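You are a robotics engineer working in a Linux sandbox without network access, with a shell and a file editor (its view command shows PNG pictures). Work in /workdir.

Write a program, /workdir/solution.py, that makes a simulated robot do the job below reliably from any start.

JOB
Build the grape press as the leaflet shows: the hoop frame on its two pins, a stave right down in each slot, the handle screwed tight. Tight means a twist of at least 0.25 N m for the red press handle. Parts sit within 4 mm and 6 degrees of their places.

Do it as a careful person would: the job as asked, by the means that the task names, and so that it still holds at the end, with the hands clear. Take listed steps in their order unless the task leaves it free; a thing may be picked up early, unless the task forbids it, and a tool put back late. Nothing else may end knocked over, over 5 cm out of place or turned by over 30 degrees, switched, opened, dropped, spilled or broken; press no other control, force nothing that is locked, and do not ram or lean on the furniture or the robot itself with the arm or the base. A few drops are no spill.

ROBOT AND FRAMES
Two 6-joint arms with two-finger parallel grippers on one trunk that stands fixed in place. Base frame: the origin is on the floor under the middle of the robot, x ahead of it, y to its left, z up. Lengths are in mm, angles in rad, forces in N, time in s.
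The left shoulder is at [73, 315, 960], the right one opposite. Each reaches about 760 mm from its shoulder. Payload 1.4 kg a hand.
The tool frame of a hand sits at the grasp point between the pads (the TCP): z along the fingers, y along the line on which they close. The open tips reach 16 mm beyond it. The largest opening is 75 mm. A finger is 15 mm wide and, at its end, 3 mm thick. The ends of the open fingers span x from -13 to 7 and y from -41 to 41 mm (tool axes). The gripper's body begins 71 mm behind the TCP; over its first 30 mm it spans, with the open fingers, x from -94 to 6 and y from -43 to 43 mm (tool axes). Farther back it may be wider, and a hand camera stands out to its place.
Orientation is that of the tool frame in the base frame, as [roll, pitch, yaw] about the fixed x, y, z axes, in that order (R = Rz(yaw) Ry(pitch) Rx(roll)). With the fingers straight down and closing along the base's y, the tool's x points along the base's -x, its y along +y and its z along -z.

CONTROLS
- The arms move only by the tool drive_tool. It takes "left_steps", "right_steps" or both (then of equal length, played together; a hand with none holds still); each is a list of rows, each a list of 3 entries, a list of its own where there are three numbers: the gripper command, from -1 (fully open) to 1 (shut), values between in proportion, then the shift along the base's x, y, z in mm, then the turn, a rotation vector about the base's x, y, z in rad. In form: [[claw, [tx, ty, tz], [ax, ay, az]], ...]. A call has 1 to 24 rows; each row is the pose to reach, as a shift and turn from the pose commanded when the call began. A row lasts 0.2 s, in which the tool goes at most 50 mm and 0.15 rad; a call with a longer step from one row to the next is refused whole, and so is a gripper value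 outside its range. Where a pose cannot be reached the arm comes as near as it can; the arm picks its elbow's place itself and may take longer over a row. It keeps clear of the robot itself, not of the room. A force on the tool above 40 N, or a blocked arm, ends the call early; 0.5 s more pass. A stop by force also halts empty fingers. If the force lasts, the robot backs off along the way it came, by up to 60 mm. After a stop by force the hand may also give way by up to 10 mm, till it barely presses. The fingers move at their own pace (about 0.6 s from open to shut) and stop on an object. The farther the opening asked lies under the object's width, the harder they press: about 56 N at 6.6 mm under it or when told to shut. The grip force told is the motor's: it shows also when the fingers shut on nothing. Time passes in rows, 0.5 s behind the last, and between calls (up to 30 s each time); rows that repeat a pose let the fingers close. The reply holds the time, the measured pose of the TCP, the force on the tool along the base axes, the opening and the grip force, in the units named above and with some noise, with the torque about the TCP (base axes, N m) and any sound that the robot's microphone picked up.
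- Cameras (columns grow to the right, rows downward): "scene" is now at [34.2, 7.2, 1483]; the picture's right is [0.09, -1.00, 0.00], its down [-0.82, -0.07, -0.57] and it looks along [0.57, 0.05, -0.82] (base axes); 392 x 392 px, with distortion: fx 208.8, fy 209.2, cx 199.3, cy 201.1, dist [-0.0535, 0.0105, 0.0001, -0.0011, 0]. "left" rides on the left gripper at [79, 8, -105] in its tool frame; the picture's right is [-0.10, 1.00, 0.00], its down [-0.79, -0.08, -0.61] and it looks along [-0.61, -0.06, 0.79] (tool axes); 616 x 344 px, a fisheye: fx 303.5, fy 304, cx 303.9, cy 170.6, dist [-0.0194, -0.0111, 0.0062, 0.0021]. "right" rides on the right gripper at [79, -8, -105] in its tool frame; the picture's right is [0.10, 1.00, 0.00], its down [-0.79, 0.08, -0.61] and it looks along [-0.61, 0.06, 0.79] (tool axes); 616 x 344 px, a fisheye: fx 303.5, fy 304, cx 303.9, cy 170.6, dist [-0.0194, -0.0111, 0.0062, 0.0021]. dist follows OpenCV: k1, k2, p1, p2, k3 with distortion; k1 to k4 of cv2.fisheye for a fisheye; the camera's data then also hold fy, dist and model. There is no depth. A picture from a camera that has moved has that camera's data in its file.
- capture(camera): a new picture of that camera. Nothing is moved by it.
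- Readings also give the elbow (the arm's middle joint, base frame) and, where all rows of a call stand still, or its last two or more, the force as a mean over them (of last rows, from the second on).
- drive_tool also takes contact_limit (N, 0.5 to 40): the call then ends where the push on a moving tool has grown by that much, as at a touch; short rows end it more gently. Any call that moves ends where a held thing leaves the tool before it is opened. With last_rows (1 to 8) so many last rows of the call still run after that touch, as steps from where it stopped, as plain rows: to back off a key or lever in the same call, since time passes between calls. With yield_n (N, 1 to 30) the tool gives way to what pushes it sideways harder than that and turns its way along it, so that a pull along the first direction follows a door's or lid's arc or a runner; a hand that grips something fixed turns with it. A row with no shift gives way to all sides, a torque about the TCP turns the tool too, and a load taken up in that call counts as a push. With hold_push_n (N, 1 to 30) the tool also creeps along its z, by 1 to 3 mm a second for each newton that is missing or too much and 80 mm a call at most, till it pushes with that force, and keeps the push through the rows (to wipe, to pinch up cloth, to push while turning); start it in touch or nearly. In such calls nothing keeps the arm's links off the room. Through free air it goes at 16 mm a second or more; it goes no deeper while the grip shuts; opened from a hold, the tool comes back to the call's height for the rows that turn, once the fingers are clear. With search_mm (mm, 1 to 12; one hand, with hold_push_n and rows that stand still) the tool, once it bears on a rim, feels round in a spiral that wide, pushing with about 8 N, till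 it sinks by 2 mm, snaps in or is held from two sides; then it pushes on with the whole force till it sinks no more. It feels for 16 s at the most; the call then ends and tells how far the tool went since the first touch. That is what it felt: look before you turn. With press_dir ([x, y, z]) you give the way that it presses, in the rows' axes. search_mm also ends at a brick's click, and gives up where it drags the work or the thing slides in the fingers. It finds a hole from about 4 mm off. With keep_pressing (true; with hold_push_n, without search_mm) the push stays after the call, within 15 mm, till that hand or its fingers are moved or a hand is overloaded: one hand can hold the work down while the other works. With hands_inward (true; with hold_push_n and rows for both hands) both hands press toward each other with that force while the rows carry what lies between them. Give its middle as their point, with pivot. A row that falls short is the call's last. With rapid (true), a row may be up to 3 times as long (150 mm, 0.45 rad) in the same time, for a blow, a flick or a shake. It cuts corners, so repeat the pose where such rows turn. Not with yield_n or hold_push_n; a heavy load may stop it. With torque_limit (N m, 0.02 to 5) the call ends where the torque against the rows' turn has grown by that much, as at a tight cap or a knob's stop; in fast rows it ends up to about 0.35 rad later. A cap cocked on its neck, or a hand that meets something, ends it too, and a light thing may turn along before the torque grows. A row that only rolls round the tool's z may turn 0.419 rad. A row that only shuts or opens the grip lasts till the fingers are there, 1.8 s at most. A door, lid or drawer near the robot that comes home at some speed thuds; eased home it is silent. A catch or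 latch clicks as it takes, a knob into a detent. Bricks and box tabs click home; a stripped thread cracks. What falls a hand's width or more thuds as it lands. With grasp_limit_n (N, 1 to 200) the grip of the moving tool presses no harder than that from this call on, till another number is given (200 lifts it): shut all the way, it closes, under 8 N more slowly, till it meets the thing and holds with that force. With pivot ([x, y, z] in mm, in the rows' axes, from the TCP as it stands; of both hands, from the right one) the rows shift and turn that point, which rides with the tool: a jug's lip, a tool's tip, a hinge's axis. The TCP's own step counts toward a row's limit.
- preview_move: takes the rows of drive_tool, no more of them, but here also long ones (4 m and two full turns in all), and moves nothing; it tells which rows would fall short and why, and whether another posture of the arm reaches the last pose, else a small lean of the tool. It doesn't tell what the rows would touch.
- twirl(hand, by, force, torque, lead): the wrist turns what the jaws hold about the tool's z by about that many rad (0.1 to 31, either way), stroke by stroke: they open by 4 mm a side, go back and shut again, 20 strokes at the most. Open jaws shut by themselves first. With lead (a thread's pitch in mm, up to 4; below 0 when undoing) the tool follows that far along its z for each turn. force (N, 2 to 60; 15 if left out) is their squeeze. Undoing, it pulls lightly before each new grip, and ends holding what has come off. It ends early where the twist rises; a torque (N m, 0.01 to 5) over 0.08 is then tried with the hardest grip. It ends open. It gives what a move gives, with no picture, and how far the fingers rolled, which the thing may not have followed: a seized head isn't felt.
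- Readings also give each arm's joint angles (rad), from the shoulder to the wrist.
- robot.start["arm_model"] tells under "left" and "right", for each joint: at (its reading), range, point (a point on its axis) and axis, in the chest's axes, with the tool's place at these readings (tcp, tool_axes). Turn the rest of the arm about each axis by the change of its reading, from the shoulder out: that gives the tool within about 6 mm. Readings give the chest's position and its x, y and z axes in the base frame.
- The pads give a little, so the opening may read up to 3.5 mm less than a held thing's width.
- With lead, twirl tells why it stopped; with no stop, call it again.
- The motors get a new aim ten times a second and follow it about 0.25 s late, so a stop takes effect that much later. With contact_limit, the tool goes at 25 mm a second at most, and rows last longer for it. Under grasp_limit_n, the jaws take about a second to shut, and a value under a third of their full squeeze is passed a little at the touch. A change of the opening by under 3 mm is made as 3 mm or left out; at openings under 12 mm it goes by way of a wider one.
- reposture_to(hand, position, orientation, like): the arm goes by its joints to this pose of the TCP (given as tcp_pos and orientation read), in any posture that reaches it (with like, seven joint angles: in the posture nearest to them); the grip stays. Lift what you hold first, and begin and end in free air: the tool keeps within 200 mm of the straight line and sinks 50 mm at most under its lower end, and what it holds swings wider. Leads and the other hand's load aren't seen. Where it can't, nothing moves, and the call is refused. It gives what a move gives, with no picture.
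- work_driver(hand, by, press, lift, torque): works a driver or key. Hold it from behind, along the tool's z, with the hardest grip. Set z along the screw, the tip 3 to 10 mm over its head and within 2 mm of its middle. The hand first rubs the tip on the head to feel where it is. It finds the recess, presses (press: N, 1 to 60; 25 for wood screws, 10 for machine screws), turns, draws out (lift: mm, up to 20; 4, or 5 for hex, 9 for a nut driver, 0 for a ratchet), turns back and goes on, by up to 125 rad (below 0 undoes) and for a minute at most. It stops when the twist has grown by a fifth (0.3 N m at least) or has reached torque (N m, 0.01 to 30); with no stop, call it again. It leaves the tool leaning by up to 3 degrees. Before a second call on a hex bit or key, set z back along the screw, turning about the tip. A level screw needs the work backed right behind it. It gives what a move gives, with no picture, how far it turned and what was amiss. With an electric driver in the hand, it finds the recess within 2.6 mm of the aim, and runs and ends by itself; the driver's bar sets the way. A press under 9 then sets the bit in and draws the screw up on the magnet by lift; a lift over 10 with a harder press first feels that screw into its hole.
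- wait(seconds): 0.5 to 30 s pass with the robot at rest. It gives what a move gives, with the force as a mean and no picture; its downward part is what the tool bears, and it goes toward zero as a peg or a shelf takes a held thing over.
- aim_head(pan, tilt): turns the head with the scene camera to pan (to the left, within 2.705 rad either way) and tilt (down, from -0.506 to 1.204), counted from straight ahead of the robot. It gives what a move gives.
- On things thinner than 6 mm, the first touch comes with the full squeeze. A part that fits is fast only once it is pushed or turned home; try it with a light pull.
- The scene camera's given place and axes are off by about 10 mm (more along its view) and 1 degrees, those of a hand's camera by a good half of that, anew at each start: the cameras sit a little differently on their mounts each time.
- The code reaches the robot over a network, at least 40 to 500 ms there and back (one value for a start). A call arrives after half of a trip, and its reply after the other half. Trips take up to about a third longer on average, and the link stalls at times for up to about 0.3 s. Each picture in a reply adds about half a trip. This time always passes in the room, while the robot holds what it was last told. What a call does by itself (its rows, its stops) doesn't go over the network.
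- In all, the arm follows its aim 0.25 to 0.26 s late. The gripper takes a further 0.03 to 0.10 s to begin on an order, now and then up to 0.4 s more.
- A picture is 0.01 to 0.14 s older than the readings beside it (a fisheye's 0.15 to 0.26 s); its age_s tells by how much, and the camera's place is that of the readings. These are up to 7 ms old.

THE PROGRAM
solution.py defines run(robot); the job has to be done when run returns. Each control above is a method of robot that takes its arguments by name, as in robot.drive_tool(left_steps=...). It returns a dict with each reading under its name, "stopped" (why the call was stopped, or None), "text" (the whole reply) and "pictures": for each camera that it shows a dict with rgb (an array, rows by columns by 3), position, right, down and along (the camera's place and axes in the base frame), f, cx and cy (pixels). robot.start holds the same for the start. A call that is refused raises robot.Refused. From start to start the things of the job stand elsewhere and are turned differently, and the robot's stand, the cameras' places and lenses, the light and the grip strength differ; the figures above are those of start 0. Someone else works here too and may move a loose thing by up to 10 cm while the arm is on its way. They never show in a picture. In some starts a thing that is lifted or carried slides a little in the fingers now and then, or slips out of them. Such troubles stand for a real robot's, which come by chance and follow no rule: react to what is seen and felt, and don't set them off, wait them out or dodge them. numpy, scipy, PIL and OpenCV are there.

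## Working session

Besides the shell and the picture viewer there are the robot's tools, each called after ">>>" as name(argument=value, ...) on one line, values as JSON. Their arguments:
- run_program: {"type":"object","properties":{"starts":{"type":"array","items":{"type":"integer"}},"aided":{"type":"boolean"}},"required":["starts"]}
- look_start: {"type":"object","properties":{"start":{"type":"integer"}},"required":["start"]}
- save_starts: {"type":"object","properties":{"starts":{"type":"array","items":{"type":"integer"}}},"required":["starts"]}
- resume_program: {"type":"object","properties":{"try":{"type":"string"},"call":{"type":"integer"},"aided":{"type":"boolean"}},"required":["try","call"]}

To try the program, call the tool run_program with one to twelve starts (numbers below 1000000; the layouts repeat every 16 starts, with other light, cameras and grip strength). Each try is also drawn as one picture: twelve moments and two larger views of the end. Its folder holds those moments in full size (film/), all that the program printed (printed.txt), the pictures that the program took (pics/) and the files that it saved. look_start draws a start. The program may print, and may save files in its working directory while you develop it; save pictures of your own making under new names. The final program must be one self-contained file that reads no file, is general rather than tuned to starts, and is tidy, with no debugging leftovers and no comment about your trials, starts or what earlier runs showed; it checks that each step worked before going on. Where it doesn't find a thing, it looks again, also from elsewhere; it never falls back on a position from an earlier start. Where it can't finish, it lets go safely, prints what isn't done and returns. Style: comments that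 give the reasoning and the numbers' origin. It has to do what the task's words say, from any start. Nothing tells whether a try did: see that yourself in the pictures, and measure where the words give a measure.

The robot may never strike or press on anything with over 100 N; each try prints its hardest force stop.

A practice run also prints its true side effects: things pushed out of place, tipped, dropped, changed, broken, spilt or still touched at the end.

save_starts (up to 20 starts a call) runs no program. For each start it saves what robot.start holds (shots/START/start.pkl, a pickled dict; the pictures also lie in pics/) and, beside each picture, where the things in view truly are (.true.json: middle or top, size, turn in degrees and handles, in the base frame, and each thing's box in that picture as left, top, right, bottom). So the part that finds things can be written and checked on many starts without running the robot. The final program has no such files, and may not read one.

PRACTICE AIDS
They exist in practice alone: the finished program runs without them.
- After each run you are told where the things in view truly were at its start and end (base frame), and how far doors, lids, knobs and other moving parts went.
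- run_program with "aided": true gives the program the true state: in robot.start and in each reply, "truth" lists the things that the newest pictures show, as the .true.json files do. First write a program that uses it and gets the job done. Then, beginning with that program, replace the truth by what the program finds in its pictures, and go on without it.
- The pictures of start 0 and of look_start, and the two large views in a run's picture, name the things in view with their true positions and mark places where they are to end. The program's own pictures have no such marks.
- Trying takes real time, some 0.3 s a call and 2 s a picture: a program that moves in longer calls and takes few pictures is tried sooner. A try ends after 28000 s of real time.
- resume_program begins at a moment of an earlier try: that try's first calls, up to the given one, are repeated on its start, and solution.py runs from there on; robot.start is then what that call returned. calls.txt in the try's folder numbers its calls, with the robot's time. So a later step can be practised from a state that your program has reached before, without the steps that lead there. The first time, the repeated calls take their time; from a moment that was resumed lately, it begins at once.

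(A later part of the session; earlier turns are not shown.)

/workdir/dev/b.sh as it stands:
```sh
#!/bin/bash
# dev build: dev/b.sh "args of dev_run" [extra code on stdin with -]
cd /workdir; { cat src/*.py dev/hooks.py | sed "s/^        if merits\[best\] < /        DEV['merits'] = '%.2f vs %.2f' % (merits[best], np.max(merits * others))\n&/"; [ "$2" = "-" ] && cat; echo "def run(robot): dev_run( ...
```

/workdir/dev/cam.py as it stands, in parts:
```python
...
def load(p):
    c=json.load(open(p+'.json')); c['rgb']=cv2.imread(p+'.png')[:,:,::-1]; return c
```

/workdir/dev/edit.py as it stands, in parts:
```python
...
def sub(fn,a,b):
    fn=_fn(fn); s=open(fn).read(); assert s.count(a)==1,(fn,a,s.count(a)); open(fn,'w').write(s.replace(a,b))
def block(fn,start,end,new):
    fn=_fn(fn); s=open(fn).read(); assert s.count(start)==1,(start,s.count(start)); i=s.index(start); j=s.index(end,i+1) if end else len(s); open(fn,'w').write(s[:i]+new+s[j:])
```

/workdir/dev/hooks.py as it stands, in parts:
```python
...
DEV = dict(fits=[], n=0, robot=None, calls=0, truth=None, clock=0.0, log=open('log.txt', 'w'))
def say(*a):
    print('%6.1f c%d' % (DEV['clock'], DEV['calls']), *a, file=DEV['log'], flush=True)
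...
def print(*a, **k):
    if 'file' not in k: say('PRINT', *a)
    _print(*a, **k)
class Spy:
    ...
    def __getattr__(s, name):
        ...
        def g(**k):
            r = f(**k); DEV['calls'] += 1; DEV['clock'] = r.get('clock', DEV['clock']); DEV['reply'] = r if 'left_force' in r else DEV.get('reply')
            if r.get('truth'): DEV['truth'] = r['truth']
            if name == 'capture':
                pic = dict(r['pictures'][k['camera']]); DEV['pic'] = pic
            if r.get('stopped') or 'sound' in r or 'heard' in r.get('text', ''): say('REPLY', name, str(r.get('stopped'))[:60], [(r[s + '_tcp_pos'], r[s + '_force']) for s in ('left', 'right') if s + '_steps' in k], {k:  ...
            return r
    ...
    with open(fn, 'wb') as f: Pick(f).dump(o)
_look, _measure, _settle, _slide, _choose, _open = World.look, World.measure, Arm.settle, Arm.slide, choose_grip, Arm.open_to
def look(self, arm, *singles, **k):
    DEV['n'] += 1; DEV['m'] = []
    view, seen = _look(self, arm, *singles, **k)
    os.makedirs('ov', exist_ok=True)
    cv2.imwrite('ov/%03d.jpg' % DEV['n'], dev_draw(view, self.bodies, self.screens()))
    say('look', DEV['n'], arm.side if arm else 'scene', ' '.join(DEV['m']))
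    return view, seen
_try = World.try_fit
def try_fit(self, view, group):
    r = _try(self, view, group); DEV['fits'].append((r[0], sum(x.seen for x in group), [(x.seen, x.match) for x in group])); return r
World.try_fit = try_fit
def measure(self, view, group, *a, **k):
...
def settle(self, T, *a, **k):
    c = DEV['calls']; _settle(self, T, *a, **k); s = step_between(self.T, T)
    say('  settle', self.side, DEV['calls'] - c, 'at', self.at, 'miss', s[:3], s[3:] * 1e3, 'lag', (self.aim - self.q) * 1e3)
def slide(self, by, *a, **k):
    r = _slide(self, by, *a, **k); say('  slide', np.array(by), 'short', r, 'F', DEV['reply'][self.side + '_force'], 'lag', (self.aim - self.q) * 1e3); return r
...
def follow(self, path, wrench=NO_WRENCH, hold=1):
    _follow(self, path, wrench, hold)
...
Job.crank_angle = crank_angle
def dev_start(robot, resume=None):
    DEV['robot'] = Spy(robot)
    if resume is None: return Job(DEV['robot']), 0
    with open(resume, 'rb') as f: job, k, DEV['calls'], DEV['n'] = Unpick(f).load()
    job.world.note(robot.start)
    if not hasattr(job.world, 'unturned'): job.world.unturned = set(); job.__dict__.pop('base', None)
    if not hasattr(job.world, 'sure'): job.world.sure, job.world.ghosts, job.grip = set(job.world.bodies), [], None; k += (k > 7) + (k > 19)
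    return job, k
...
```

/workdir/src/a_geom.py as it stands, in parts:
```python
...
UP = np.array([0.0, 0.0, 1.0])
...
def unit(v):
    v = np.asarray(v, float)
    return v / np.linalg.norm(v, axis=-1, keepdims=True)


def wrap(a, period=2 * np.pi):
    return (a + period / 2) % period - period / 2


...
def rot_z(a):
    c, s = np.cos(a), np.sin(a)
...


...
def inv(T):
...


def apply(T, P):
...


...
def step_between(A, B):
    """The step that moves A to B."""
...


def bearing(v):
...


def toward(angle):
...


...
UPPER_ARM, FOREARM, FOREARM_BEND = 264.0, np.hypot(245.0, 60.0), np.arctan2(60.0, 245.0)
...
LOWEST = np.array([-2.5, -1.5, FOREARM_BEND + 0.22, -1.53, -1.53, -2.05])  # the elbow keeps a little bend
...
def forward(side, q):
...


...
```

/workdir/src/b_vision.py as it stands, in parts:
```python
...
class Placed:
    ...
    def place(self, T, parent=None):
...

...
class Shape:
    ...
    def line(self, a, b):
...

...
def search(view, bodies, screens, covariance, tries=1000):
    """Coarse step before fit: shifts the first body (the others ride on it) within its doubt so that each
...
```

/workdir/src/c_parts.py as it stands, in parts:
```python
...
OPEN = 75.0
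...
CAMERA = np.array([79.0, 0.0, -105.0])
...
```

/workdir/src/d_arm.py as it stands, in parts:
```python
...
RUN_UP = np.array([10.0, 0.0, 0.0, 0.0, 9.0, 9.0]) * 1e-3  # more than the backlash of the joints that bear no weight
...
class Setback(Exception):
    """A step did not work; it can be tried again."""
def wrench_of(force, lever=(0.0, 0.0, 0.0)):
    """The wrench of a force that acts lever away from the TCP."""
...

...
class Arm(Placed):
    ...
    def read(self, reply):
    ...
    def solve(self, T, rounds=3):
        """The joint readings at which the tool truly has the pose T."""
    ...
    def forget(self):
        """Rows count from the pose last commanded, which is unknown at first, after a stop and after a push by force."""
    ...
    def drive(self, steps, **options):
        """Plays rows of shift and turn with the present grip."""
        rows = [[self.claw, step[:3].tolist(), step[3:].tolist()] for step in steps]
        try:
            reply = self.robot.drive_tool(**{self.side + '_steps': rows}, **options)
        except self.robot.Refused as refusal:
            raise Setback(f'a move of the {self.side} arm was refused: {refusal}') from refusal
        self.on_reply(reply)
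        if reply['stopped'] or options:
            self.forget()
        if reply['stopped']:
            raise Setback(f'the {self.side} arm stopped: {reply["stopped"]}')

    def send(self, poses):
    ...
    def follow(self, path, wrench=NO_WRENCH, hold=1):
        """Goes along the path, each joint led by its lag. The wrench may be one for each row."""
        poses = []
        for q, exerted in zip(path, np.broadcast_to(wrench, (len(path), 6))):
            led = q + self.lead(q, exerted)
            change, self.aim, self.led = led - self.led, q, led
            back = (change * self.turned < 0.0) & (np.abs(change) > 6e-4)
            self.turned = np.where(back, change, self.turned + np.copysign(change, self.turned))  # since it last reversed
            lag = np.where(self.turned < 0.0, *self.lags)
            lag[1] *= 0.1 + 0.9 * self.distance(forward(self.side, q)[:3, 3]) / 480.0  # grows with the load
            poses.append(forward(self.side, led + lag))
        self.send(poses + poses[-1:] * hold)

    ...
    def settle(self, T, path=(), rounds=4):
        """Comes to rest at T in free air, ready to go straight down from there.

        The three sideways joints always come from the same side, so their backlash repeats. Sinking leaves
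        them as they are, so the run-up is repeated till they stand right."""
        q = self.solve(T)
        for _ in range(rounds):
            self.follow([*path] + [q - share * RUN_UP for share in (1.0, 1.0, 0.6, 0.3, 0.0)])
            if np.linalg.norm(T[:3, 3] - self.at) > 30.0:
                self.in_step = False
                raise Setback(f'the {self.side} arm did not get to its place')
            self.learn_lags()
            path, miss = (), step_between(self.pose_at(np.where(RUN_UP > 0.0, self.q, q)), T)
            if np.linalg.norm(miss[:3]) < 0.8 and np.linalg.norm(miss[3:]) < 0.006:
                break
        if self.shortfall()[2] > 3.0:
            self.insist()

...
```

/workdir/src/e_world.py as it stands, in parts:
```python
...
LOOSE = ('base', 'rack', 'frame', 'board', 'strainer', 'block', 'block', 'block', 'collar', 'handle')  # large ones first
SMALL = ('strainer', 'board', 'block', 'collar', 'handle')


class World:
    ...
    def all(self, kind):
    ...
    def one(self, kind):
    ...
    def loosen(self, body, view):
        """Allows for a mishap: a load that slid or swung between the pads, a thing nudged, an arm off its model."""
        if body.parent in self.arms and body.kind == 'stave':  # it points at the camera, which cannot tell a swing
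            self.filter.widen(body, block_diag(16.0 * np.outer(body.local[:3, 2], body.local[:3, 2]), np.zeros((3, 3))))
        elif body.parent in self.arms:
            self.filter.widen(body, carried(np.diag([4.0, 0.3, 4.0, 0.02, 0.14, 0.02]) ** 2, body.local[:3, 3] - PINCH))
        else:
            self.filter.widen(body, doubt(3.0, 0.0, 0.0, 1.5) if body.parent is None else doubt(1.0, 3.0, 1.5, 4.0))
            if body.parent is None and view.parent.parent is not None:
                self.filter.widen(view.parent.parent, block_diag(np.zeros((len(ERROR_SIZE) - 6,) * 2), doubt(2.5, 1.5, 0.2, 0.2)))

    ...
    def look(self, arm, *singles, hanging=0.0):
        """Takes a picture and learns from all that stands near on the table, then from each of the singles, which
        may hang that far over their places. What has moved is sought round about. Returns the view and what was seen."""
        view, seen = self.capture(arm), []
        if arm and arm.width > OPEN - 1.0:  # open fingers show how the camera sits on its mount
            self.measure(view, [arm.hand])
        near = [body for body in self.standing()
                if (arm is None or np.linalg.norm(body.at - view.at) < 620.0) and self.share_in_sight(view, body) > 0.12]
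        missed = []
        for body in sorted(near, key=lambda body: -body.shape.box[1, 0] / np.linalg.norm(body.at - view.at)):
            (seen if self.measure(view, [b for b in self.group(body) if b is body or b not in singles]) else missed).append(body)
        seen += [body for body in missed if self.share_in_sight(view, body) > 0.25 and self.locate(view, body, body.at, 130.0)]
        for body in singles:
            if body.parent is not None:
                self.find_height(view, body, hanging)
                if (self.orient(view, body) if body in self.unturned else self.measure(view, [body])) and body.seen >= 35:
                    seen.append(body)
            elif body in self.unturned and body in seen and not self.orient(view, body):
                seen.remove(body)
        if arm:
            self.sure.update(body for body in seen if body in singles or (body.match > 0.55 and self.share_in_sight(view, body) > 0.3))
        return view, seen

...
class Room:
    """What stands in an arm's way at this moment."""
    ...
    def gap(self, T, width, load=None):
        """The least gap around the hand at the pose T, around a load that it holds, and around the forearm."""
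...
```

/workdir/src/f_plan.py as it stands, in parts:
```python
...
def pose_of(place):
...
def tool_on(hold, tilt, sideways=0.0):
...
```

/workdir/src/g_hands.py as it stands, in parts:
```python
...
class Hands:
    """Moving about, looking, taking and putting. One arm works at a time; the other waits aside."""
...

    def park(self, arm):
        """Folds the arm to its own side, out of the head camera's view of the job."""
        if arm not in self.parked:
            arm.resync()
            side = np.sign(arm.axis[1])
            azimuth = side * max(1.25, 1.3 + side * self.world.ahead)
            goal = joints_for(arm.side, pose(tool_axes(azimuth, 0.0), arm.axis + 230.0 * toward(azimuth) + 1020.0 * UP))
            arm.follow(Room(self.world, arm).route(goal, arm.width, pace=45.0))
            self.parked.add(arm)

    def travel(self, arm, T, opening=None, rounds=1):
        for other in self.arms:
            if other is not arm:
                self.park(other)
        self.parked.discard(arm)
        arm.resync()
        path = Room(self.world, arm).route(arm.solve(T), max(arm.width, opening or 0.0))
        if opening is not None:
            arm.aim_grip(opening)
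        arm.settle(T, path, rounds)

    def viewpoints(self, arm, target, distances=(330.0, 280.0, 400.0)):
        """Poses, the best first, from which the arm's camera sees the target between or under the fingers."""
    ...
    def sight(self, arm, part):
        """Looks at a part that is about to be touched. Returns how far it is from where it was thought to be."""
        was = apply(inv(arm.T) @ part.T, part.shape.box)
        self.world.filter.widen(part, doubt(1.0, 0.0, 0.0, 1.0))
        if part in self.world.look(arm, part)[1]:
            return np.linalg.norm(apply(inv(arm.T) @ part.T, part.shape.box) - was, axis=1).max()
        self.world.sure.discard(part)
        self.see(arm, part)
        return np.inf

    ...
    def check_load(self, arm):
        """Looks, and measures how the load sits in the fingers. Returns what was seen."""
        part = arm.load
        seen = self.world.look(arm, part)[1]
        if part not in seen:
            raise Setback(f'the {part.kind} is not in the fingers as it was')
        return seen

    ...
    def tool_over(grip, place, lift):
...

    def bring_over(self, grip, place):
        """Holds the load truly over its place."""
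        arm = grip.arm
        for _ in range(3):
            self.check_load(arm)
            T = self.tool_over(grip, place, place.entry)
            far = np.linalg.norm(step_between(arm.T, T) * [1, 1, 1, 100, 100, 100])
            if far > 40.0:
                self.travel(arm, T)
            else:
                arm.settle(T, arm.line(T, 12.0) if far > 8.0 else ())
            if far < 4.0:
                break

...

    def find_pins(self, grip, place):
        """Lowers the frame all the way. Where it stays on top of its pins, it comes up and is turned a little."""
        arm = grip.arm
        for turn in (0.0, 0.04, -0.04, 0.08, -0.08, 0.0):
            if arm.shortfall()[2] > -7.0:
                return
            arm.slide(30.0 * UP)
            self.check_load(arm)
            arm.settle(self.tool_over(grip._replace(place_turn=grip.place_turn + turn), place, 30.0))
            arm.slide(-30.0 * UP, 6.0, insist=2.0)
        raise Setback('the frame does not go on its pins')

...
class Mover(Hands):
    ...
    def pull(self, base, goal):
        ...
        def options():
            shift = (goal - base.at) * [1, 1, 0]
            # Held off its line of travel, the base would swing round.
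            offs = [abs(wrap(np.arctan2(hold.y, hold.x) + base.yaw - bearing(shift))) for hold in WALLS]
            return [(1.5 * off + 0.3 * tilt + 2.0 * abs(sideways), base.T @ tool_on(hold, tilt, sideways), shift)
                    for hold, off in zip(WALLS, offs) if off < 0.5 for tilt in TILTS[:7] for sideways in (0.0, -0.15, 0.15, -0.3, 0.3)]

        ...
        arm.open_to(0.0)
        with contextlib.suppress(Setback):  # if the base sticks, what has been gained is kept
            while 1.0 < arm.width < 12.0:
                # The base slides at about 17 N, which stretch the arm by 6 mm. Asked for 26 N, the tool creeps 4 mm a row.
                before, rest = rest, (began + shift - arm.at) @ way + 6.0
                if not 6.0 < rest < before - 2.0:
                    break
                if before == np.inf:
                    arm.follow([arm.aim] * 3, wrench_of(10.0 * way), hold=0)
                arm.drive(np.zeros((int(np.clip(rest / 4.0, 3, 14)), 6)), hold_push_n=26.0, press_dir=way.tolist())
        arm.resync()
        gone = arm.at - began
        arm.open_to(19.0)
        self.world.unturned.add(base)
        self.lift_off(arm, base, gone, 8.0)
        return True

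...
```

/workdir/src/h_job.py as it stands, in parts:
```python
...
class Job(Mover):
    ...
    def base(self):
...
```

```bash
cd /workdir; python - <<'E'
import re,glob,numpy as np
# big settle misses, and matches of placed staves
M=[]
for d in sorted(glob.glob('runs/037*')):
    L=open(d+'/log.txt').read().split('\n'); big=[]
    for i,l in enumerate(L):
        m=re.search(r'settle (\w+) \d+ at \[(.*?)\] miss \[(.*?)\] \[(.*?)\] lag \[(.*?)\]',l)
        if m:
            miss=np.array(m[3].split(),float)
            if np.linalg.norm(miss[:2])>5: big.append((l.split()[1],m[1][0],np.array(m[2].split(),float).round().tolist(),miss.round().tolist(),np.array(m[5].split(),float).round().tolist()))
        if 'MISFIT stave' in l:
            k=i
            while 'look' not in L[k]: k-=1
            m=re.search(r'stav:(?:\S+>>)?([\d.]+)/(\d+)',L[k]); h=re.search(r'high (\S+) tilt (\S+) turn (\S+)',l)
            M.append((float(m[1]),int(m[2]),float(h[1]),float(h[3])))
    print(d[-8:],len(big),big[:2])
M=np.array(M); print(len(M)); print(M[np.argsort(M[:,0])][:14]); print(np.percentile(M[:,2],[0,2,10,50,90,100]))
E
```

```text
start100 0 []
start101 0 []
start102 0 []
start104 0 []
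start105 6 [('c101', 'r', [436.0, -414.0, 958.0], [-5.0, 1.0, -4.0], [-2.0, -2.0, 18.0, 1.0, -2.0, 2.0]), ('c188', 'r', [602.0, -229.0, 877.0], [-5.0, 3.0, -1.0], [4.0, -11.0, 25.0, -3.0, 7.0, -1.0])]
start106 0 []
start107 0 []
start108 0 []
_start96 2 [('c137', 'r', [685.0, -345.0, 802.0], [-5.0, 0.0, -6.0], [0.0, -8.0, 38.0, -17.0, -4.0, -5.0]), ('c604', 'r', [503.0, 54.0, 972.0], [-5.0, -5.0, -16.0], [-0.0, 18.0, 12.0, 22.0, -3.0, -8.0])]
_start97 38 [('c21', 'l', [591.0, 125.0, 851.0], [-10.0, 0.0, -13.0], [-4.0, 12.0, 21.0, 12.0, -11.0, 7.0]), ('c95', 'r', [558.0, 122.0, 953.0], [-1.0, 6.0, 0.0], [8.0, 65.0, -131.0, 65.0, 4.0, 2.0])]
_start98 0 []
_start99 6 [('c228', 'l', [604.0, 339.0, 898.0], [-5.0, -2.0, -4.0], [-2.0, -7.0, 26.0, -1.0, -5.0, -2.0]), ('c239', 'l', [658.0, 278.0, 853.0], [-6.0, -1.0, -3.0], [-0.0, -14.0, 24.0, 3.0, -2.0, -3.0])]
121
[[ 4.60e-01  6.50e+01 -5.90e+00  7.50e+00]
 [ 4.70e-01  1.06e+02 -4.00e+00  8.90e+00]
 [ 5.00e-01  9.60e+01  4.00e+00  1.20e+00]
 [ 5.50e-01  5.50e+01 -2.40e+00  6.00e-01]
 [ 5.80e-01  6.40e+01  1.40e+00  1.20e+00]
 [ 5.90e-01  6.80e+01  2.90e+00  2.80e+00]
 [ 6.40e-01  6.70e+01  7.00e-01  0.00e+00]
 [ 6.50e-01  6.90e+01  7.00e-01  9.00e-01]
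 [ 6.50e-01  5.50e+01  1.50e+00  8.00e-01]
 [ 6.60e-01  7.00e+01  1.10e+00  9.00e-01]
 [ 6.60e-01  6.70e+01  1.00e+00  0.00e+00]
 [ 6.70e-01  7.80e+01  2.60e+00  1.10e+00]
 [ 6.80e-01  8.10e+01  5.00e-01  3.00e-01]
 [ 6.80e-01  5.70e+01  5.00e-01  1.00e-01]]
[-5.9  -1.52  0.5   1.3   2.2  47.2 ]
```

```bash
cd /workdir; grep "settle right" runs/037_start97/log.txt | sed -E 's/ +/ /g; s/\[ /[/g; s/ \]/]/g; s/settle right//' | sed -n '4,30p' | cut -c1-150; grep -n "" runs/037_start97/calls.txt | sed -n '93,96p' | cut -c1-300
```

```text
 172.9 c58  1 at [784.4 -114.1 807.4] miss [-1.3 -0.3 1.1] [3.2 -4. 1.7] lag [-0.6 -12.9 26.8 -18.5 3. -0.6]
 194.4 c68  2 at [687.4 -106.1 802.7] miss [-4.2 2.6 2.3] [-3.5 -9.5 -0.9] lag [4.4 -25.8 46.4 -27.9 -8.9 -0.6]
 197.6 c70  1 at [682.3 -97.5 803.7] miss [-1. 0.1 1.2] [-1. -5. -0.1] lag [1.4 -13.8 24.9 -15.4 -2.9 0.9]
 214.0 c78  1 at [660.7 -115.5 819.] miss [-2.7 1.4 -1.] [-0.1 -1.8 -2.7] lag [1.3 -16.3 33.2 -16.5 -1. 1.3]
 217.7 c80  1 at [658.4 -113.6 785.6] miss [-1.2 0.1 1.4] [-0.7 -1.6 -0.3] lag [1.4 -7.1 8.7 -2.9 -2. -0.]
 220.9 c82  1 at [656.3 -115.7 785.9] miss [-0.2 0.6 1.1] [-0.4 -4. -1.6] lag [1.9 -4.8 7.1 -6.6 -3.3 -1.2]
 234.9 c88  2 at [556.5 127.7 959.1] miss [0.5 0.2 -6.1] [-2.6 8.6 -7.4] lag [0.6 -30.6 74.9 -37.2 -0.6 -1.6]
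 238.4 c90  1 at [557.6 127.5 953.6] miss [-0.6 0.2 -0.6] [-1.1 1.8 -0.6] lag [1. -7.4 15.8 -6.4 -0.7 -1.2]
 247.1 c95  4 at [558.3 121.5 953.] miss [-1.3 6.1 0.1] [1.4 -0.8 11.5] lag [7.9 65.1 -130.7 64.7 3.5 2.3]
 263.3 c104  5 at [558.5 123.3 957.8] miss [-1.9 3.7 -5.2] [-17.2 15.4 2.1] lag [7.8 35.8 -59. 46.7 -6.1 -1.5]
 274.0 c110  5 at [557.5 121.1 958.1] miss [-0.8 5.8 -5.5] [-13.2 16.3 8.] lag [7.4 86.5 -158.6 93.7 0.6 -0.]
 286.3 c117  6 at [558.9 124. 970.6] miss [-2.3 3. -17.9] [-34.5 35.9 2.2] lag [7.3 86.4 -125. 88. -4.7 -0.9]
 302.6 c126  5 at [551.9 129.7 964.3] miss [0.6 4.1 -11.7] [-24.2 23.6 8.6] lag [4.4 85.8 -141.4 90.4 0.8 4.]
 313.5 c132  5 at [549.8 130.2 956.3] miss [1.8 3.4 -4.] [-15.3 12.1 5.8] lag [2.5 79. -149.3 90. -0.3 4.4]
 323.6 c137  4 at [546. 119. 943.9] miss [7.1 15.7 8.7] [-2.7 4.5 15.4] lag [10.2 68.1 -151.2 88.7 4.5 3.3]
 351.5 c150  3 at [719.1 -276.3 820.2] miss [-12.5 0.3 -3.3] [-3.4 25.9 4.8] lag [0.7 -43.5 85.2 -14.8 -0.9 3.4]
 358.5 c155  4 at [721.1 -280.1 824.] miss [-14.9 3. -7.1] [-4.9 31. 9.4] lag [5.6 -52.8 116.5 -32.7 -0.6 5.3]
 375.5 c164  3 at [691.5 -281.6 830.7] miss [-10.1 3.1 -1.9] [-1.9 22.6 14.9] lag [5.1 -32.5 55.8 -3.3 7.5 7.1]
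 381.1 c168  3 at [695.3 -281.2 799.7] miss [-16.3 3.9 -5.3] [-2.8 36.9 14.8] lag [7.9 -38.6 75.8 -3. 5.2 4.8]
 391.2 c174  5 at [690.6 -280.9 793.4] miss [-10.5 3.9 0.9] [-1.4 12.2 11.] lag [7.5 -37.9 63.5 -14.6 2.1 3.2]
 420.4 c187  4 at [692.2 -279.1 829.7] miss [-12. 3. -0.8] [-2.6 22.7 19.2] lag [5.1 -37.8 63.7 -7.2 10.6 10.3]
 426.0 c191  3 at [690.8 -276.9 796.8] miss [-12.5 2.2 -2.4] [-6.5 28.4 11.3] lag [6.9 -33.2 59.2 -0.6 0.8 6.2]
 437.4 c198  6 at [691.6 -276.6 798.4] miss [-12.6 2.4 -4.] [-4. 24.6 15.3] lag [5.8 -33.1 68.9 -14.6 6.1 8.]
 455.5 c207  4 at [562.5 135.1 962.8] miss [-3.9 4.4 1.3] [-9.3 11.5 10.1] lag [8.9 33.2 -78.8 60.3 1.4 0.6]
 466.3 c213  5 at [560.8 137. 963.5] miss [-2.2 2.5 0.6] [-15.6 13.1 3.3] lag [6.1 40.8 -93.9 73. -3.6 1.]
 477.1 c219  5 at [562.8 138.5 975.3] miss [-3.9 1.3 -11.4] [-17.7 15.6 13.1] lag [4.7 8. 14.4 0. 3.8 6.6]
 500.5 c232  2 at [493.5 76.4 912.2] miss [-6.1 0.4 -1.5] [-15. 19. 8.6] lag [5.8 5.4 -12.5 31. 0.7 0.8]
93:93 242.9 s drive_tool
94:94 245.0 s drive_tool
95:95 247.1 s drive_tool
96:96 249.2 s drive_tool
```

```bash
cd /workdir; cat > solution.py <<'E'
def run(robot):
    for k in range(3):
        r = robot.drive_tool(left_steps=[[-1, [40 * (i + 1), 0, 0], [0, 0, 0]] for i in range(3)])
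        print([x for x in r if not x.startswith(('left', 'right'))], [l for l in r['text'].split('\n') if not l.startswith(('right', 'left_', 'chest', 'head'))], r['left_tcp_pos'])
    r = robot.drive_tool(left_steps=[[-1, [-40 * (i + 1), 0, 0], [0, 0, 0]] for i in range(9)])
    print(r['left_tcp_pos'], r['left_orientation'], robot.start['left_tcp_pos'])
E
```

```text
(no output)
```

>>> resume_program(try="037_start97", call=1)

```text
start 97: the program ran to its end; ended at 8 s after 4 calls; force stops 0; side effects: none; picture: runs/038_start97/film.png
truly, at the start (base frame, mm): grape press base middle [658.0, 88.0, 830.0], turned -86.0 degrees; steel strainer middle [754.0, -110.0, 751.0], turned -83.0 degrees; round pressing board middle [732.0, -276.0, 755.0], turned -52.0 degrees; pressing block middle [621.0, -101.0, 749.0], turned -72.0 degrees; pressing block middle [521.0, -101.0, 749.0], turned -100.0 degrees; pressing block middle [456.0, -93.0, 749.0], turned 81.0 degrees; brass thrust collar middle [569.0, -322.0, 751.0], turned -170.0 degrees; slotted hoop frame middle [694.0, 389.0, 782.0], turned -69.0 degrees; oak stave middle [468.0, 490.0, 802.0], turned -86.0 degrees; oak stave middle [471.0, 448.0, 802.0], turned -86.0 degrees; oak stave middle [474.0, 406.0, 802.0], turned -86.0 degrees; oak stave middle [477.0, 364.0, 802.0], turned -86.0 degrees; oak stave middle [480.0, 322.0, 802.0], turned -86.0 degrees; oak stave middle [483.0, 280.0, 802.0], turned -86.0 degrees; oak stave middle [519.0, 493.0, 802.0], turned -86.0 degrees; oak stave middle [523.0, 452.0, 802.0], turned -86.0 degrees
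truly, at the end (base frame, mm): grape press base middle [658.0, 88.0, 830.0], turned -86.0 degrees; steel strainer middle [754.0, -110.0, 751.0], turned -83.0 degrees; round pressing board middle [732.0, -276.0, 755.0], turned -52.0 degrees; pressing block middle [621.0, -101.0, 749.0], turned -72.0 degrees; pressing block middle [521.0, -101.0, 749.0], turned -100.0 degrees; pressing block middle [456.0, -93.0, 749.0], turned 81.0 degrees; brass thrust collar middle [569.0, -322.0, 751.0], turned -170.0 degrees; slotted hoop frame middle [694.0, 389.0, 782.0], turned -69.0 degrees; oak stave middle [468.0, 490.0, 802.0], turned -86.0 degrees; oak stave middle [471.0, 448.0, 802.0], turned -86.0 degrees; oak stave middle [474.0, 406.0, 802.0], turned -86.0 degrees; oak stave middle [477.0, 364.0, 802.0], turned -86.0 degrees; oak stave middle [480.0, 322.0, 802.0], turned -86.0 degrees; oak stave middle [483.0, 280.0, 802.0], turned -86.0 degrees; oak stave middle [519.0, 493.0, 802.0], turned -86.0 degrees; oak stave middle [523.0, 452.0, 802.0], turned -86.0 degrees
['stopped', 'text', 'clock', 'chest position', 'chest axes', 'head pan, tilt', 'pictures'] ['clock: 2.4', "left joints allow a turn about the tool's z of: [1.396, -2.793]"] [337.7, 505.3, 1004.0]
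['stopped', 'text', 'clock', 'chest position', 'chest axes', 'head pan, tilt', 'pictures'] ['clock: 3.6', 'left hand out of reach, approached as far as the arm can: row 1 (row 1: joint 4 at its end (1 is at the shoulder); short by 20.0 mm and 0.0 rad)', "left joints allow a turn about the tool's z of: [1.571, -0.175]"] [367.1, 509.3, 1002.4]
['stopped', 'text', 'clock', 'chest position', 'chest axes', 'head pan, tilt', 'pictures'] ['clock: 4.7', 'left hand out of reach, approached as far as the arm can: row 1 (row 1: joint 4 at its end (1 is at the shoulder); short by 37.0 mm and 0.0 rad)', "left joints allow a turn about the tool's z of: [1.571, -0.175]"] [371.2, 509.3, 1001.9]
[1.5, 511.9, 998.4] [3.115, -0.005, 3.14] [216.8, 506.6, 1003.1]
```

```bash
cd /workdir
sed -n 128,180p src/a_geom.py; cat dev/edit.py; sed -n '/^def visible_edges/,$p' src/b_vision.py
```

```text
    The camera is then behind and under them."""
    return rot_z(heading) @ rot_y(-tilt) @ DOWN


# The links, from robot.start["arm_model"]. The joints are: azimuth, shoulder, elbow, wrist pitch, wrist yaw, roll.
ARM_AXIS = {'left': np.array([60.0, 300.0, 0.0]), 'right': np.array([60.0, -300.0, 0.0])}
SHOULDER = np.array([20.0, 0.0, 960.0])  # from the foot of the arm's upright axis
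UPPER_ARM, FOREARM, FOREARM_BEND = 264.0, np.hypot(245.0, 60.0), np.arctan2(60.0, 245.0)
WRIST_LINK = 74.0
WRIST = np.array([-44.0, 0.0, -166.3])  # where the last two axes meet, in the tool frame
LOWEST = np.array([-2.5, -1.5, FOREARM_BEND + 0.22, -1.53, -1.53, -2.05])  # the elbow keeps a little bend
HIGHEST = np.array([2.5, 2.0, 3.0, 1.53, 1.53, 2.05])


def links(side, q):
    """The elbow's and the wrist pitch joint's places, and the tool's pose."""
    azimuth, shoulder, elbow, pitch, yaw, roll = q
    turn, lean = rot_z(azimuth), shoulder + elbow + pitch - np.pi
    first = SHOULDER + rot_y(shoulder)[:, 2] * UPPER_ARM
    second = first + rot_y(shoulder + elbow - FOREARM_BEND)[:, 2] * FOREARM
    third = second - rot_y(lean)[:, 2] * WRIST_LINK
    first, second, third = ARM_AXIS[side] + np.array([first, second, third]) @ turn.T
    R = turn @ rot_y(lean) @ rot_x(yaw) @ rot_z(roll) @ DOWN
    return first, second, pose(R, third - R @ WRIST)


def forward(side, q):
    return links(side, q)[2]


def joints_for(side, T):
    """The joint angles for a tool pose. Beyond reach, the elbow comes out straight."""
    wrist = apply(T, WRIST) - ARM_AXIS[side]
    azimuth = bearing(wrist)
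    M = rot_z(-azimuth) @ T[:3, :3] @ DOWN
    lean, yaw, roll = np.arctan2(M[0, 2], M[2, 2]), -np.arcsin(np.clip(M[1, 2], -1, 1)), np.arctan2(M[1, 0], M[1, 1])
    out = np.hypot(wrist[0], wrist[1]) + WRIST_LINK * np.sin(lean) - SHOULDER[0]
    up = wrist[2] + WRIST_LINK * np.cos(lean) - SHOULDER[2]
    bend = np.arccos(np.clip((out ** 2 + up ** 2 - UPPER_ARM ** 2 - FOREARM ** 2) / (2 * UPPER_ARM * FOREARM), -1, 1))
    shoulder = np.arctan2(out, up) - np.arctan2(FOREARM * np.sin(bend), UPPER_ARM + FOREARM * np.cos(bend))
    elbow = bend + FOREARM_BEND
    return np.array([azimuth, shoulder, elbow, lean + np.pi - shoulder - elbow, yaw, roll])


def leeway(q):
    """How far the nearest joint is from its limit."""
    return min(np.min(q - LOWEST), np.min(HIGHEST - q))


def slopes(function, x):
    """The steps of a pose per unit of each entry of x, as columns."""
    T = function(x)
    return np.array([step_between(T, function(x + 1e-4 * e)) for e in np.eye(len(x))]).T / 1e-4
import os; os.chdir('/workdir')
def _fn(fn): return fn if '/' in fn else 'src/'+[f for f in os.listdir('src') if f.startswith(fn)][0]
def sub(fn,a,b):
    fn=_fn(fn); s=open(fn).read(); assert s.count(a)==1,(fn,a,s.count(a)); open(fn,'w').write(s.replace(a,b))
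def block(fn,start,end,new):
    fn=_fn(fn); s=open(fn).read(); assert s.count(start)==1,(start,s.count(start)); i=s.index(start); j=s.index(end,i+1) if end else len(s); open(fn,'w').write(s[:i]+new+s[j:])
def visible_edges(view, body, screens):
    """The edge points of a body that the camera has in sight, and their directions (body's frame)."""
    T, camera = body.T, view.at
    eye = apply(inv(T), camera)
    points, tangents = body.shape.edges_from(eye)
    keep = view.inside(view.project(apply(T, points))) & (np.abs(np.sum(unit(points - eye) * tangents, 1)) < 0.97)
    points, tangents = points[keep], tangents[keep]
    for screen in [body] + [other for other in screens if other is not body]:
        if len(points):
            to_screen = inv(screen.T)
            start, ends = apply(to_screen, camera), apply(to_screen @ T, points)
            low, high = screen.shape.box
            if np.all(np.minimum(start, ends.min(0)) < high) and np.all(np.maximum(start, ends.max(0)) > low):
                keep = ~screen.shape.hides(start, ends, 1.0 if screen.kind == 'hand' and screen is not body else -0.4)
                points, tangents = points[keep], tangents[keep]
    return points, tangents


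def image_normals(view, T, points, tangents):
    uv = view.project(apply(T, points))
    d = unit(view.project(apply(T, points + 0.5 * tangents)) - uv + 1e-12)
    return uv, np.stack([-d[..., 1], d[..., 0]], -1)


def pixel_slopes(view, P, normal, pivot):
    """The pixels of the points P, and how far they move along their normals per step about the pivot."""
    uv = view.project(P + 0.1 * np.eye(4, 3, -1)[:, None])
    slope = np.sum((uv[1:] - uv[0]) * normal, -1).T / 0.1
    return uv[0], np.c_[slope, np.cross(P - pivot, slope)]


def outlines(view, bodies, screens):
    """The bodies' visible outlines: for each point its material, place, and the way out in the picture."""
    found = []
    for body in bodies:
        points, tangents = visible_edges(view, body, screens)
        if len(points):
            T = body.T
            uv, normal = image_normals(view, T, points, tangents)
            rays = view.rays(np.r_[uv - 2.0 * normal, uv + 2.0 * normal])
            hit = np.zeros(len(rays), bool)
            for alike in (other for other in bodies if other.shape.stuff == body.shape.stuff):
                back = inv(alike.T)
                hit |= alike.shape.hides(apply(back, view.at), apply(back, view.at + 3000.0 * rays), 0.3)
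            side, P = 1.0 * hit[:len(uv)] - hit[len(uv):], apply(T, points)
            found += [(body.shape.stuff, P[k], normal[k] * side[k]) for k in np.flatnonzero(side)]
    return found


def search(view, bodies, screens, covariance, tries=1000):
    """Coarse step before fit: shifts the first body (the others ride on it) within its doubt so that each
    outline has its material inside and not outside. Returns that contrast, up to 1."""
    rng = np.random.default_rng(0)
    found = outlines(view, bodies, screens)
    if len(found) < 8:
        return 0.0
    stuffs, P, normal = (np.array(column) for column in zip(*found[::len(found) // 160 + 1]))
    pivot, root = bodies[0].at, np.linalg.cholesky(covariance)
    best, width = np.zeros((1, 6)), 1.0
    for gap in (4.0, 3.0, 2.0, 1.5):
        draws = best[rng.integers(len(best), size=tries)] + rng.normal(size=(tries, 6)) * width
        draws[:len(best)] = best
        steps = draws @ root.T
        turns = Rotation.from_rotvec(steps[:, 3:]).as_matrix()
        uv = view.project((P - pivot) @ turns.transpose(0, 2, 1) + pivot + steps[:, None, :3])
        contrast = np.zeros(tries)
        for stuff in sorted(set(stuffs)):
            own = stuffs == stuff
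            blurred = cv2.GaussianBlur(view.stuff[stuff], (0, 0), 0.6 * gap)
            at, out = uv[:, own], gap * normal[own]
            contrast += np.sum(lookup(blurred, at - out) - lookup(blurred, at + out), 1) / len(P)
        order = np.argsort(0.003 * np.sum(draws ** 2, 1) - contrast)
        best, width = draws[order[:12]], width * 0.35
    bodies[0].step = bodies[0].step + steps[order[0]]
    return float(contrast[order[0]])


def find_edges(view, uv, normal, reach):
    """The three best edges within reach px across each point: their pixels and weights."""
    steps = np.arange(-reach - 1, reach + 1.01, 0.5)
    at = uv[:, None] + steps[:, None] * normal[:, None]
    along = np.stack([normal[:, 1], -normal[:, 0]], -1)[:, None]
    s = sum(view.edge_strength(at + k * along, normal[:, None]) for k in (-1.0, 0.0, 1.0)) / 3.0
    before, here, after = s[:, :-2], s[:, 1:-1], s[:, 2:]
    peak = np.where((here > before) & (here >= after) & (here > 1.5), here, 0.0)
    best = np.argsort(-peak, 1)[:, :3]
    before, here, after, peak = (np.take_along_axis(a, best, 1) for a in (before, here, after, peak))
    offset = steps[1:-1][best] + np.clip(0.25 * (after - before) / np.maximum(2 * here - before - after, 1e-6), -0.3, 0.3)
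    weight = peak ** 2 / (peak ** 2 + 25.0) * np.sqrt(peak / (peak[:, :1] + 1e-6))
    return uv[:, None] + offset[..., None] * normal[:, None], weight


def fit(view, bodies, screens, covariance, reach):
    """Sets the first body's step so that the bodies' edges lie on the picture's; returns the covariance that remains.

    Each edge point weighs the edges near it by strength and closeness, in a window that narrows from
    reach px to about one."""
    anchor, prior = bodies[0], np.linalg.inv(covariance)
    A = prior
    for window in ([reach] if reach > 3.5 else []) + [3.0, 2.0]:
        sights = [visible_edges(view, body, screens) for body in bodies]
        owner = np.concatenate([np.full(len(points), k) for k, (points, _) in enumerate(sights)])
        points, tangents = (np.concatenate([sight[k] @ body.T[:3, :3].T + (1 - k) * (body.at - anchor.at)
                                            for body, sight in zip(bodies, sights)]) @ anchor.T[:3, :3] for k in (0, 1))
        matched = np.zeros(len(points), bool)
        if len(points):
            uv, normal = image_normals(view, anchor.T, points, tangents)
            found, weight = find_edges(view, uv, normal, window)
            for sigma in np.geomspace(0.55 * window, max(0.6, 0.22 * window), 5):
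                uv, J = pixel_slopes(view, apply(anchor.T, points), normal, anchor.at)
                gaps = np.sum((found - uv[:, None]) * normal[:, None], -1)
                w = weight * np.exp(-0.5 * (gaps / sigma) ** 2)
                gap = np.sum(w * gaps, 1) / (w.sum(1) + 1e-9)
                # Neighbouring points err alike: each counts as good to 1.2 px only, and less where there are many.
                trust = w.sum(1) / (w.sum(1) + 0.15) / 1.2 ** 2 / (1.0 + len(points) / 150.0)
                A = prior + J.T @ (J * trust[:, None])
                anchor.step = anchor.step + np.linalg.solve(A, J.T @ (trust * gap) - prior @ anchor.step)
            matched = np.max(weight * (np.abs(gaps) < 1.0), 1) > 0.25
        for k, body in enumerate(bodies):
            body.seen = int(np.sum(owner == k))
            body.match = np.sum(matched[owner == k]) / max(body.seen, 1)
    return np.linalg.inv(A)


def track(view, bodies, screens, covariance):
    """Fits a rigid group, with a search first if its doubt spans more than a few pixels.
    Returns the share of its edge points that match, and the covariance that remains."""
    P, tangents = bodies[0].shape.edges_from(apply(inv(bodies[0].T), view.at))
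    uv, normal = image_normals(view, bodies[0].T, P, tangents)
    J = pixel_slopes(view, apply(bodies[0].T, P), normal, bodies[0].at)[1][view.inside(uv)]
    blur = np.sqrt(np.sum((J @ covariance) * J) / max(len(J), 1))
    if blur > 2.5:
        search(view, bodies, screens, covariance)
    remaining = fit(view, bodies, screens, covariance, min(2.0 + 2.0 * blur, 6.0))
    return sum(body.match * body.seen for body in bodies) / max(sum(body.seen for body in bodies), 1), remaining


def find(view, shape, screens, middle, radius, top, cell=4.0):
    """Likely poses, with scores up to 1, for a shape that stands within radius of the middle and on the top (a polygon).

    Seen on its levels, the picture shows its material over its footprint and the table around that."""
    size = np.abs(shape.box[:, :2]).max() * 1.2 + 18.0
    k, n = int(size / cell), int((radius + size) / cell)
    X, Y = np.meshgrid(middle[0] + cell * np.arange(-n, n + 1), middle[1] + cell * np.arange(-n, n + 1))
    covered = np.zeros(view.rgb.shape[:2], np.uint8)
    for screen in screens:
        for polygon in screen.outline(view):
            cv2.fillConvexPoly(covered, polygon, 1)
    free = 1.0 - cv2.dilate(covered, np.ones((3, 3))).astype(np.float32)
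    layers = np.dstack([free, view.stuff[shape.stuff], 1.0 - view.stuff['table']])
    pixels = [view.project(np.dstack([X, Y, np.full(X.shape, TABLE_Z + z)])) for z in shape.levels]
    levels = np.min([lookup(layers, uv) * view.inside(uv)[..., None] for uv in pixels], 0)
    sight, own, strange = (np.ascontiguousarray(levels[..., 0] * layer) for layer in (1.0, levels[..., 1], levels[..., 2]))
    wrong = own if shape.crowded else (2 * own + strange) / 3
    patch = np.stack(np.meshgrid(*[cell * np.arange(-k, k + 1)] * 2, [shape.levels[0]]), -1).reshape(-1, 3)
    allowed = (np.hypot(X - middle[0], Y - middle[1]) <= radius) & (depth_in(top, np.dstack([X, Y])) > 5.0)
    scores = []
    for yaw in shape.turns:
        outside = shape.distance(patch @ rot_z(yaw)).reshape(2 * k + 1, 2 * k + 1)
        inner, ring = (mask.astype(np.float32) / mask.sum() for mask in (outside < 0.0, (outside > 4.0) & (outside < 14.0)))
        seen, good, ring_seen, bad = (cv2.filter2D(layer, -1, mask) for layer, mask in
                                      ((sight, inner), (own, inner), (sight, ring), (wrong, ring)))
        scores.append((good / (0.8 * seen + 0.2) - bad / (0.8 * ring_seen + 0.2)) * (allowed & (seen > 0.35)))
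    score, turn = np.max(scores, 0), np.argmax(scores, 0)
    likely = []
    while len(likely) < 3 and score.max() > max(0.15, 0.6 * likely[0][0] if likely else 0.0):
        i = np.unravel_index(np.argmax(score), score.shape)
        likely.append((float(score[i]), upright(X[i], Y[i], TABLE_Z, shape.turns[turn[i]])))
        score[np.hypot(X - X[i], Y - Y[i]) < 22.0] = 0.0
    return likely
```

```bash
cd /workdir; python - <<'E'
exec(open('/workdir/dev/edit.py').read())
sub('a',"""LOWEST = np.array([-2.5, -1.5, FOREARM_BEND + 0.22, -1.53, -1.53, -2.05])  # the elbow keeps a little bend
HIGHEST = np.array([2.5, 2.0, 3.0, 1.53, 1.53, 2.05])
""","""LOWEST = np.array([-2.5, -1.5, FOREARM_BEND + 0.32, -1.53, -1.53, -2.05])  # the elbow keeps 7 mm of reach in hand
HIGHEST = np.array([2.5, 2.0, 3.0, 1.53, 1.53, 2.05])
RESERVE = np.array([0.03, 0.03, 0.13, 0.025, 0.025, 0.025])  # by how much a command may lie beyond these
""")
sub('d',"poses.append(forward(self.side, led + lag))","poses.append(forward(self.side, np.clip(led + lag, LOWEST - RESERVE, HIGHEST + RESERVE)))")
sub('d',"""        if reply['stopped'] or options:
            self.forget()
        if reply['stopped']:
            raise Setback(f'the {self.side} arm stopped: {reply["stopped"]}')
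""","""        # A row that falls short also ends the call; only the text tells of that.
        trouble = reply['stopped'] or next((line for line in reply['text'].splitlines() if 'out of reach' in line), None)
        if trouble or options:
            self.forget()
        if trouble:
            raise Setback(trouble)
""")
sub('d',"""        q = self.solve(T)
        for _ in range(rounds):
            self.follow([*path] + [q - share * RUN_UP for share in (1.0, 1.0, 0.6, 0.3, 0.0)])
            if np.linalg.norm(T[:3, 3] - self.at) > 30.0:
""","""        q = self.solve(T)
        for _ in range(rounds):
            self.follow([*path] + [q - share * RUN_UP for share in (1.0, 1.0, 0.6, 0.3, 0.0)])
            if np.linalg.norm((T[:3, 3] - self.at) / [12.0, 12.0, 30.0]) > 1.0:  # more than friction and sag explain
""")
# pull
sub('g',"""            return [(1.5 * off + 0.3 * tilt + 2.0 * abs(sideways), base.T @ tool_on(hold, tilt, sideways), shift)
""","""            # Pads that sit askew on the wall creep off it, so they are trusted for a short way only.
            short = shift * min(1.0, 50.0 / np.linalg.norm(shift))
            return [(1.5 * off + 0.3 * tilt + 2.0 * abs(sideways), base.T @ tool_on(hold, tilt, sideways), short if sideways else shift)
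""")
sub('g',"wrench_of(10.0 * way), hold=0)","wrench_of(10.0 * way - 2.0 * UP), hold=0)")
# sight
sub('g',"""        if part in self.world.look(arm, part)[1]:
            return""","""        seen = self.world.look(arm, part)[1]
        if part in seen or (part.parent in seen and part.seen < ENOUGH_POINTS):
            return""")
sub('e',"and body.seen >= 35:","and body.seen >= ENOUGH_POINTS:")
sub('e',"SMALL = ('strainer', 'board', 'block', 'collar', 'handle')\n","SMALL = ('strainer', 'board', 'block', 'collar', 'handle')\nENOUGH_POINTS = 35  # fewer edge points than this match by chance too often\n")
sub('e',"if body.parent in self.arms and body.kind == 'stave':  # it points at the camera, which cannot tell a swing",
 "if body.parent is view.parent.parent and body.kind == 'stave':  # the holding hand's camera cannot tell a swing")
# watcher
sub('g',"""    def travel(self, arm, T, opening=None, rounds=1):
        for other in self.arms:
            if other is not arm:
                self.park(other)
        self.parked.discard(arm)
""","""    def travel(self, arm, T, opening=None, alone=True):
        if alone:
            self.park(self.other(arm))
        self.parked.discard(arm)
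""")
sub('g',"arm.settle(T, path, rounds)","arm.settle(T, path, rounds=1)")
sub('g',"""    def park(self, arm):""","""    def other(self, arm):
        return self.arms[1 - self.arms.index(arm)]

    def park(self, arm):""")
block('g',"    def bring_over(self, grip, place):","    def find_pins",'''    def post_watcher(self, arm):
        """Has the other arm look from the side at the foot of the arm's load. Returns it, or None if it has no such view."""
        watcher, foot = self.other(arm), arm.load.at
        room, options = Room(self.world, watcher), []
        for T in self.viewpoints(watcher, foot, (300.0, 360.0, 430.0, 500.0)):
            way = bearing(foot - apply(T, CAMERA))
            if room.gap(T, OPEN) >= room.AMPLE and abs(wrap(way - bearing(foot - arm.axis))) > 0.6:  # clear of the forearm
                # It sees best what goes across its view, and a load swings across the line on which the fingers close.
                options.append((0.15 * len(options) - abs(toward(way) @ arm.T[:3, 1]), T))
        if options:
            self.travel(watcher, min(options, key=lambda option: option[0])[1], OPEN, alone=False)
        return watcher if options else None

    def bring_over(self, grip, place, watcher):
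        """Holds the load truly over its place."""
        arm = grip.arm
        for _ in range(3):
            self.check_load(arm)
            if watcher is not None:
                self.world.look(watcher, arm.load)
            T = self.tool_over(grip, place, place.entry)
            far = np.linalg.norm(step_between(arm.T, T) * [1, 1, 1, 100, 100, 100])
            if far > 40.0:
                self.travel(arm, T, alone=False)
            else:
                arm.settle(T, arm.line(T, 12.0) if far > 8.0 else ())
            if far < 4.0:
                break

    def enter(self, grip, place, depth):
        """Carries the load over and lowers it by the depth. Where it meets a rim or glances off, it comes up and is
        aimed anew, with the other arm watching. Beyond a lean of 28 degrees, a hand's camera sees neither a stave's
        foot nor its slot, so the other arm watches from the first."""
        arm, part, watcher = grip.arm, grip.arm.load, None
        self.travel(arm, self.tool_over(grip, place, place.entry))
        for tries in range(5):
            if watcher is None and (tries or (part.kind == 'stave' and -grip.G[2, 2] < np.cos(np.radians(28)))):
                watcher = self.post_watcher(arm)
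            self.bring_over(grip, place, watcher)
            short = arm.slide(-depth * UP, 6.0, insist=1.0)
            astray = part.kind == 'stave' and np.hypot(*short[:2]) > 3.5
            if part.kind == 'stave' and watcher is not None and part in self.world.look(watcher, part)[1]:
                astray = np.hypot(*(part.at - pose_of(place)[:3, 3])[:2]) > 6.0  # beside the hoop, it is 13 mm off
            if short[2] > -8.0 and not astray:
                return
            arm.slide(depth * UP)
        raise Setback(f'the {part.kind} does not go in')

''')
s=open('dev/hooks.py').read()
s=s.replace("def dev_start(","""_pw = Hands.post_watcher
def post_watcher(self, arm):
    w = _pw(self, arm); d = w and arm.load.at - apply(w.T, CAMERA)
    say('  watcher', w and 'far %.0f across %.2f elev %.0f' % (np.linalg.norm(d), abs(toward(bearing(d)) @ arm.T[:3, 1]), np.degrees(np.arcsin(-unit(d)[2])))); return w
Hands.post_watcher = post_watcher
def dev_start(""",1)
s=s.replace("""    say('look', DEV['n'], arm.side if arm else 'scene', ' '.join(DEV['m']))
""","""    say('look', DEV['n'], arm.side if arm else 'scene', ' '.join(DEV['m']))
    if singles and singles[0].kind == 'stave' and singles[0].parent in self.arms and self.all('base'):
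        b, s = self.one('base'), singles[0]; p = apply(inv(b.T), s.at); a = np.round(bearing(p) / (np.pi / 6)) * np.pi / 6
        if np.hypot(*p[:2]) < 100:
            say('  foot r/t/z', rot_z(-a) @ p - [68, 0, 118], 'mid', rot_z(-a) @ apply(inv(b.T), s.middle) - [68, 0, 176], *dev_true(b, s, a))
""")
s=s.replace("_look, _measure,","""def dev_true(b, s, a):
    tr = DEV.get('fresh') or []; B = [t for t in tr if 'base' in t['name']]; S = [t for t in tr if 'oak stave' in t['name'] and np.linalg.norm(np.array(t['centre']) - s.middle) < 30]
    if not (B and S): return []
    yaw = np.radians(B[0][[k for k in B[0] if 'turn' in k or 'yaw' in k][0]]); c = np.array(B[0]['centre']) + 11.0 * toward(yaw + np.pi / 2); c[2] = 740
    return ['TRUE mid', rot_z(-a - yaw) @ (np.array(S[0]['centre']) - c) - [68, 0, 176], S[0].get('size')]
_look, _measure,""",1)
s=s.replace("            if r.get('truth'): DEV['truth'] = r['truth']\n","            if r.get('truth'): DEV['truth'] = r['truth']\n            DEV['fresh'] = r.get('truth')\n")
s=s.replace("if r.get('stopped') or 'sound' in r","if 'out of reach' in r.get('text', ''): say('SHORT', [l for l in r['text'].split('\\n') if 'out of reach' in l])\n            if r.get('stopped') or 'sound' in r")
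open('dev/hooks.py','w').write(s)
E
grep -n "travel(.*rounds" src/*.py; grep "=====" runs/037_start105/log.txt | sed -n 9,12p; python -c "
import json;j=json.load(open('/workdir/shots/0/pics/000_scene.true.json'));print((j if isinstance(j,list) else j.get('things'))[0])"; dev/b.sh "resume='/workdir/runs/037_start105/ck09.pkl', last=14"
```

```text
 530.7 c261 ===== 8 blocks in line
 530.7 c263 ===== 9 stave 1
 689.4 c357 ===== 10 stave 2
 806.3 c429 ===== 11 stave 3
{'name': 'grape press base', 'centre': [635.0, 61.0, 830.0], 'size': [224.0, 248.0, 180.0], 'yaw': -88.0, 'tilt': 0, 'foot_top_z': [740.0, 920.0], 'box': [174, 166, 208, 203]}
```

```bash
cd /workdir; sed -i "s/- \[68, 0, 176\], S\[0\].get('size')\]/- [68, 0, 176], 'tilt', S[0].get('tilt')]/" dev/hooks.py; dev/b.sh "resume='/workdir/runs/037_start105/ck09.pkl', last=14"
```

```text
(no output)
```

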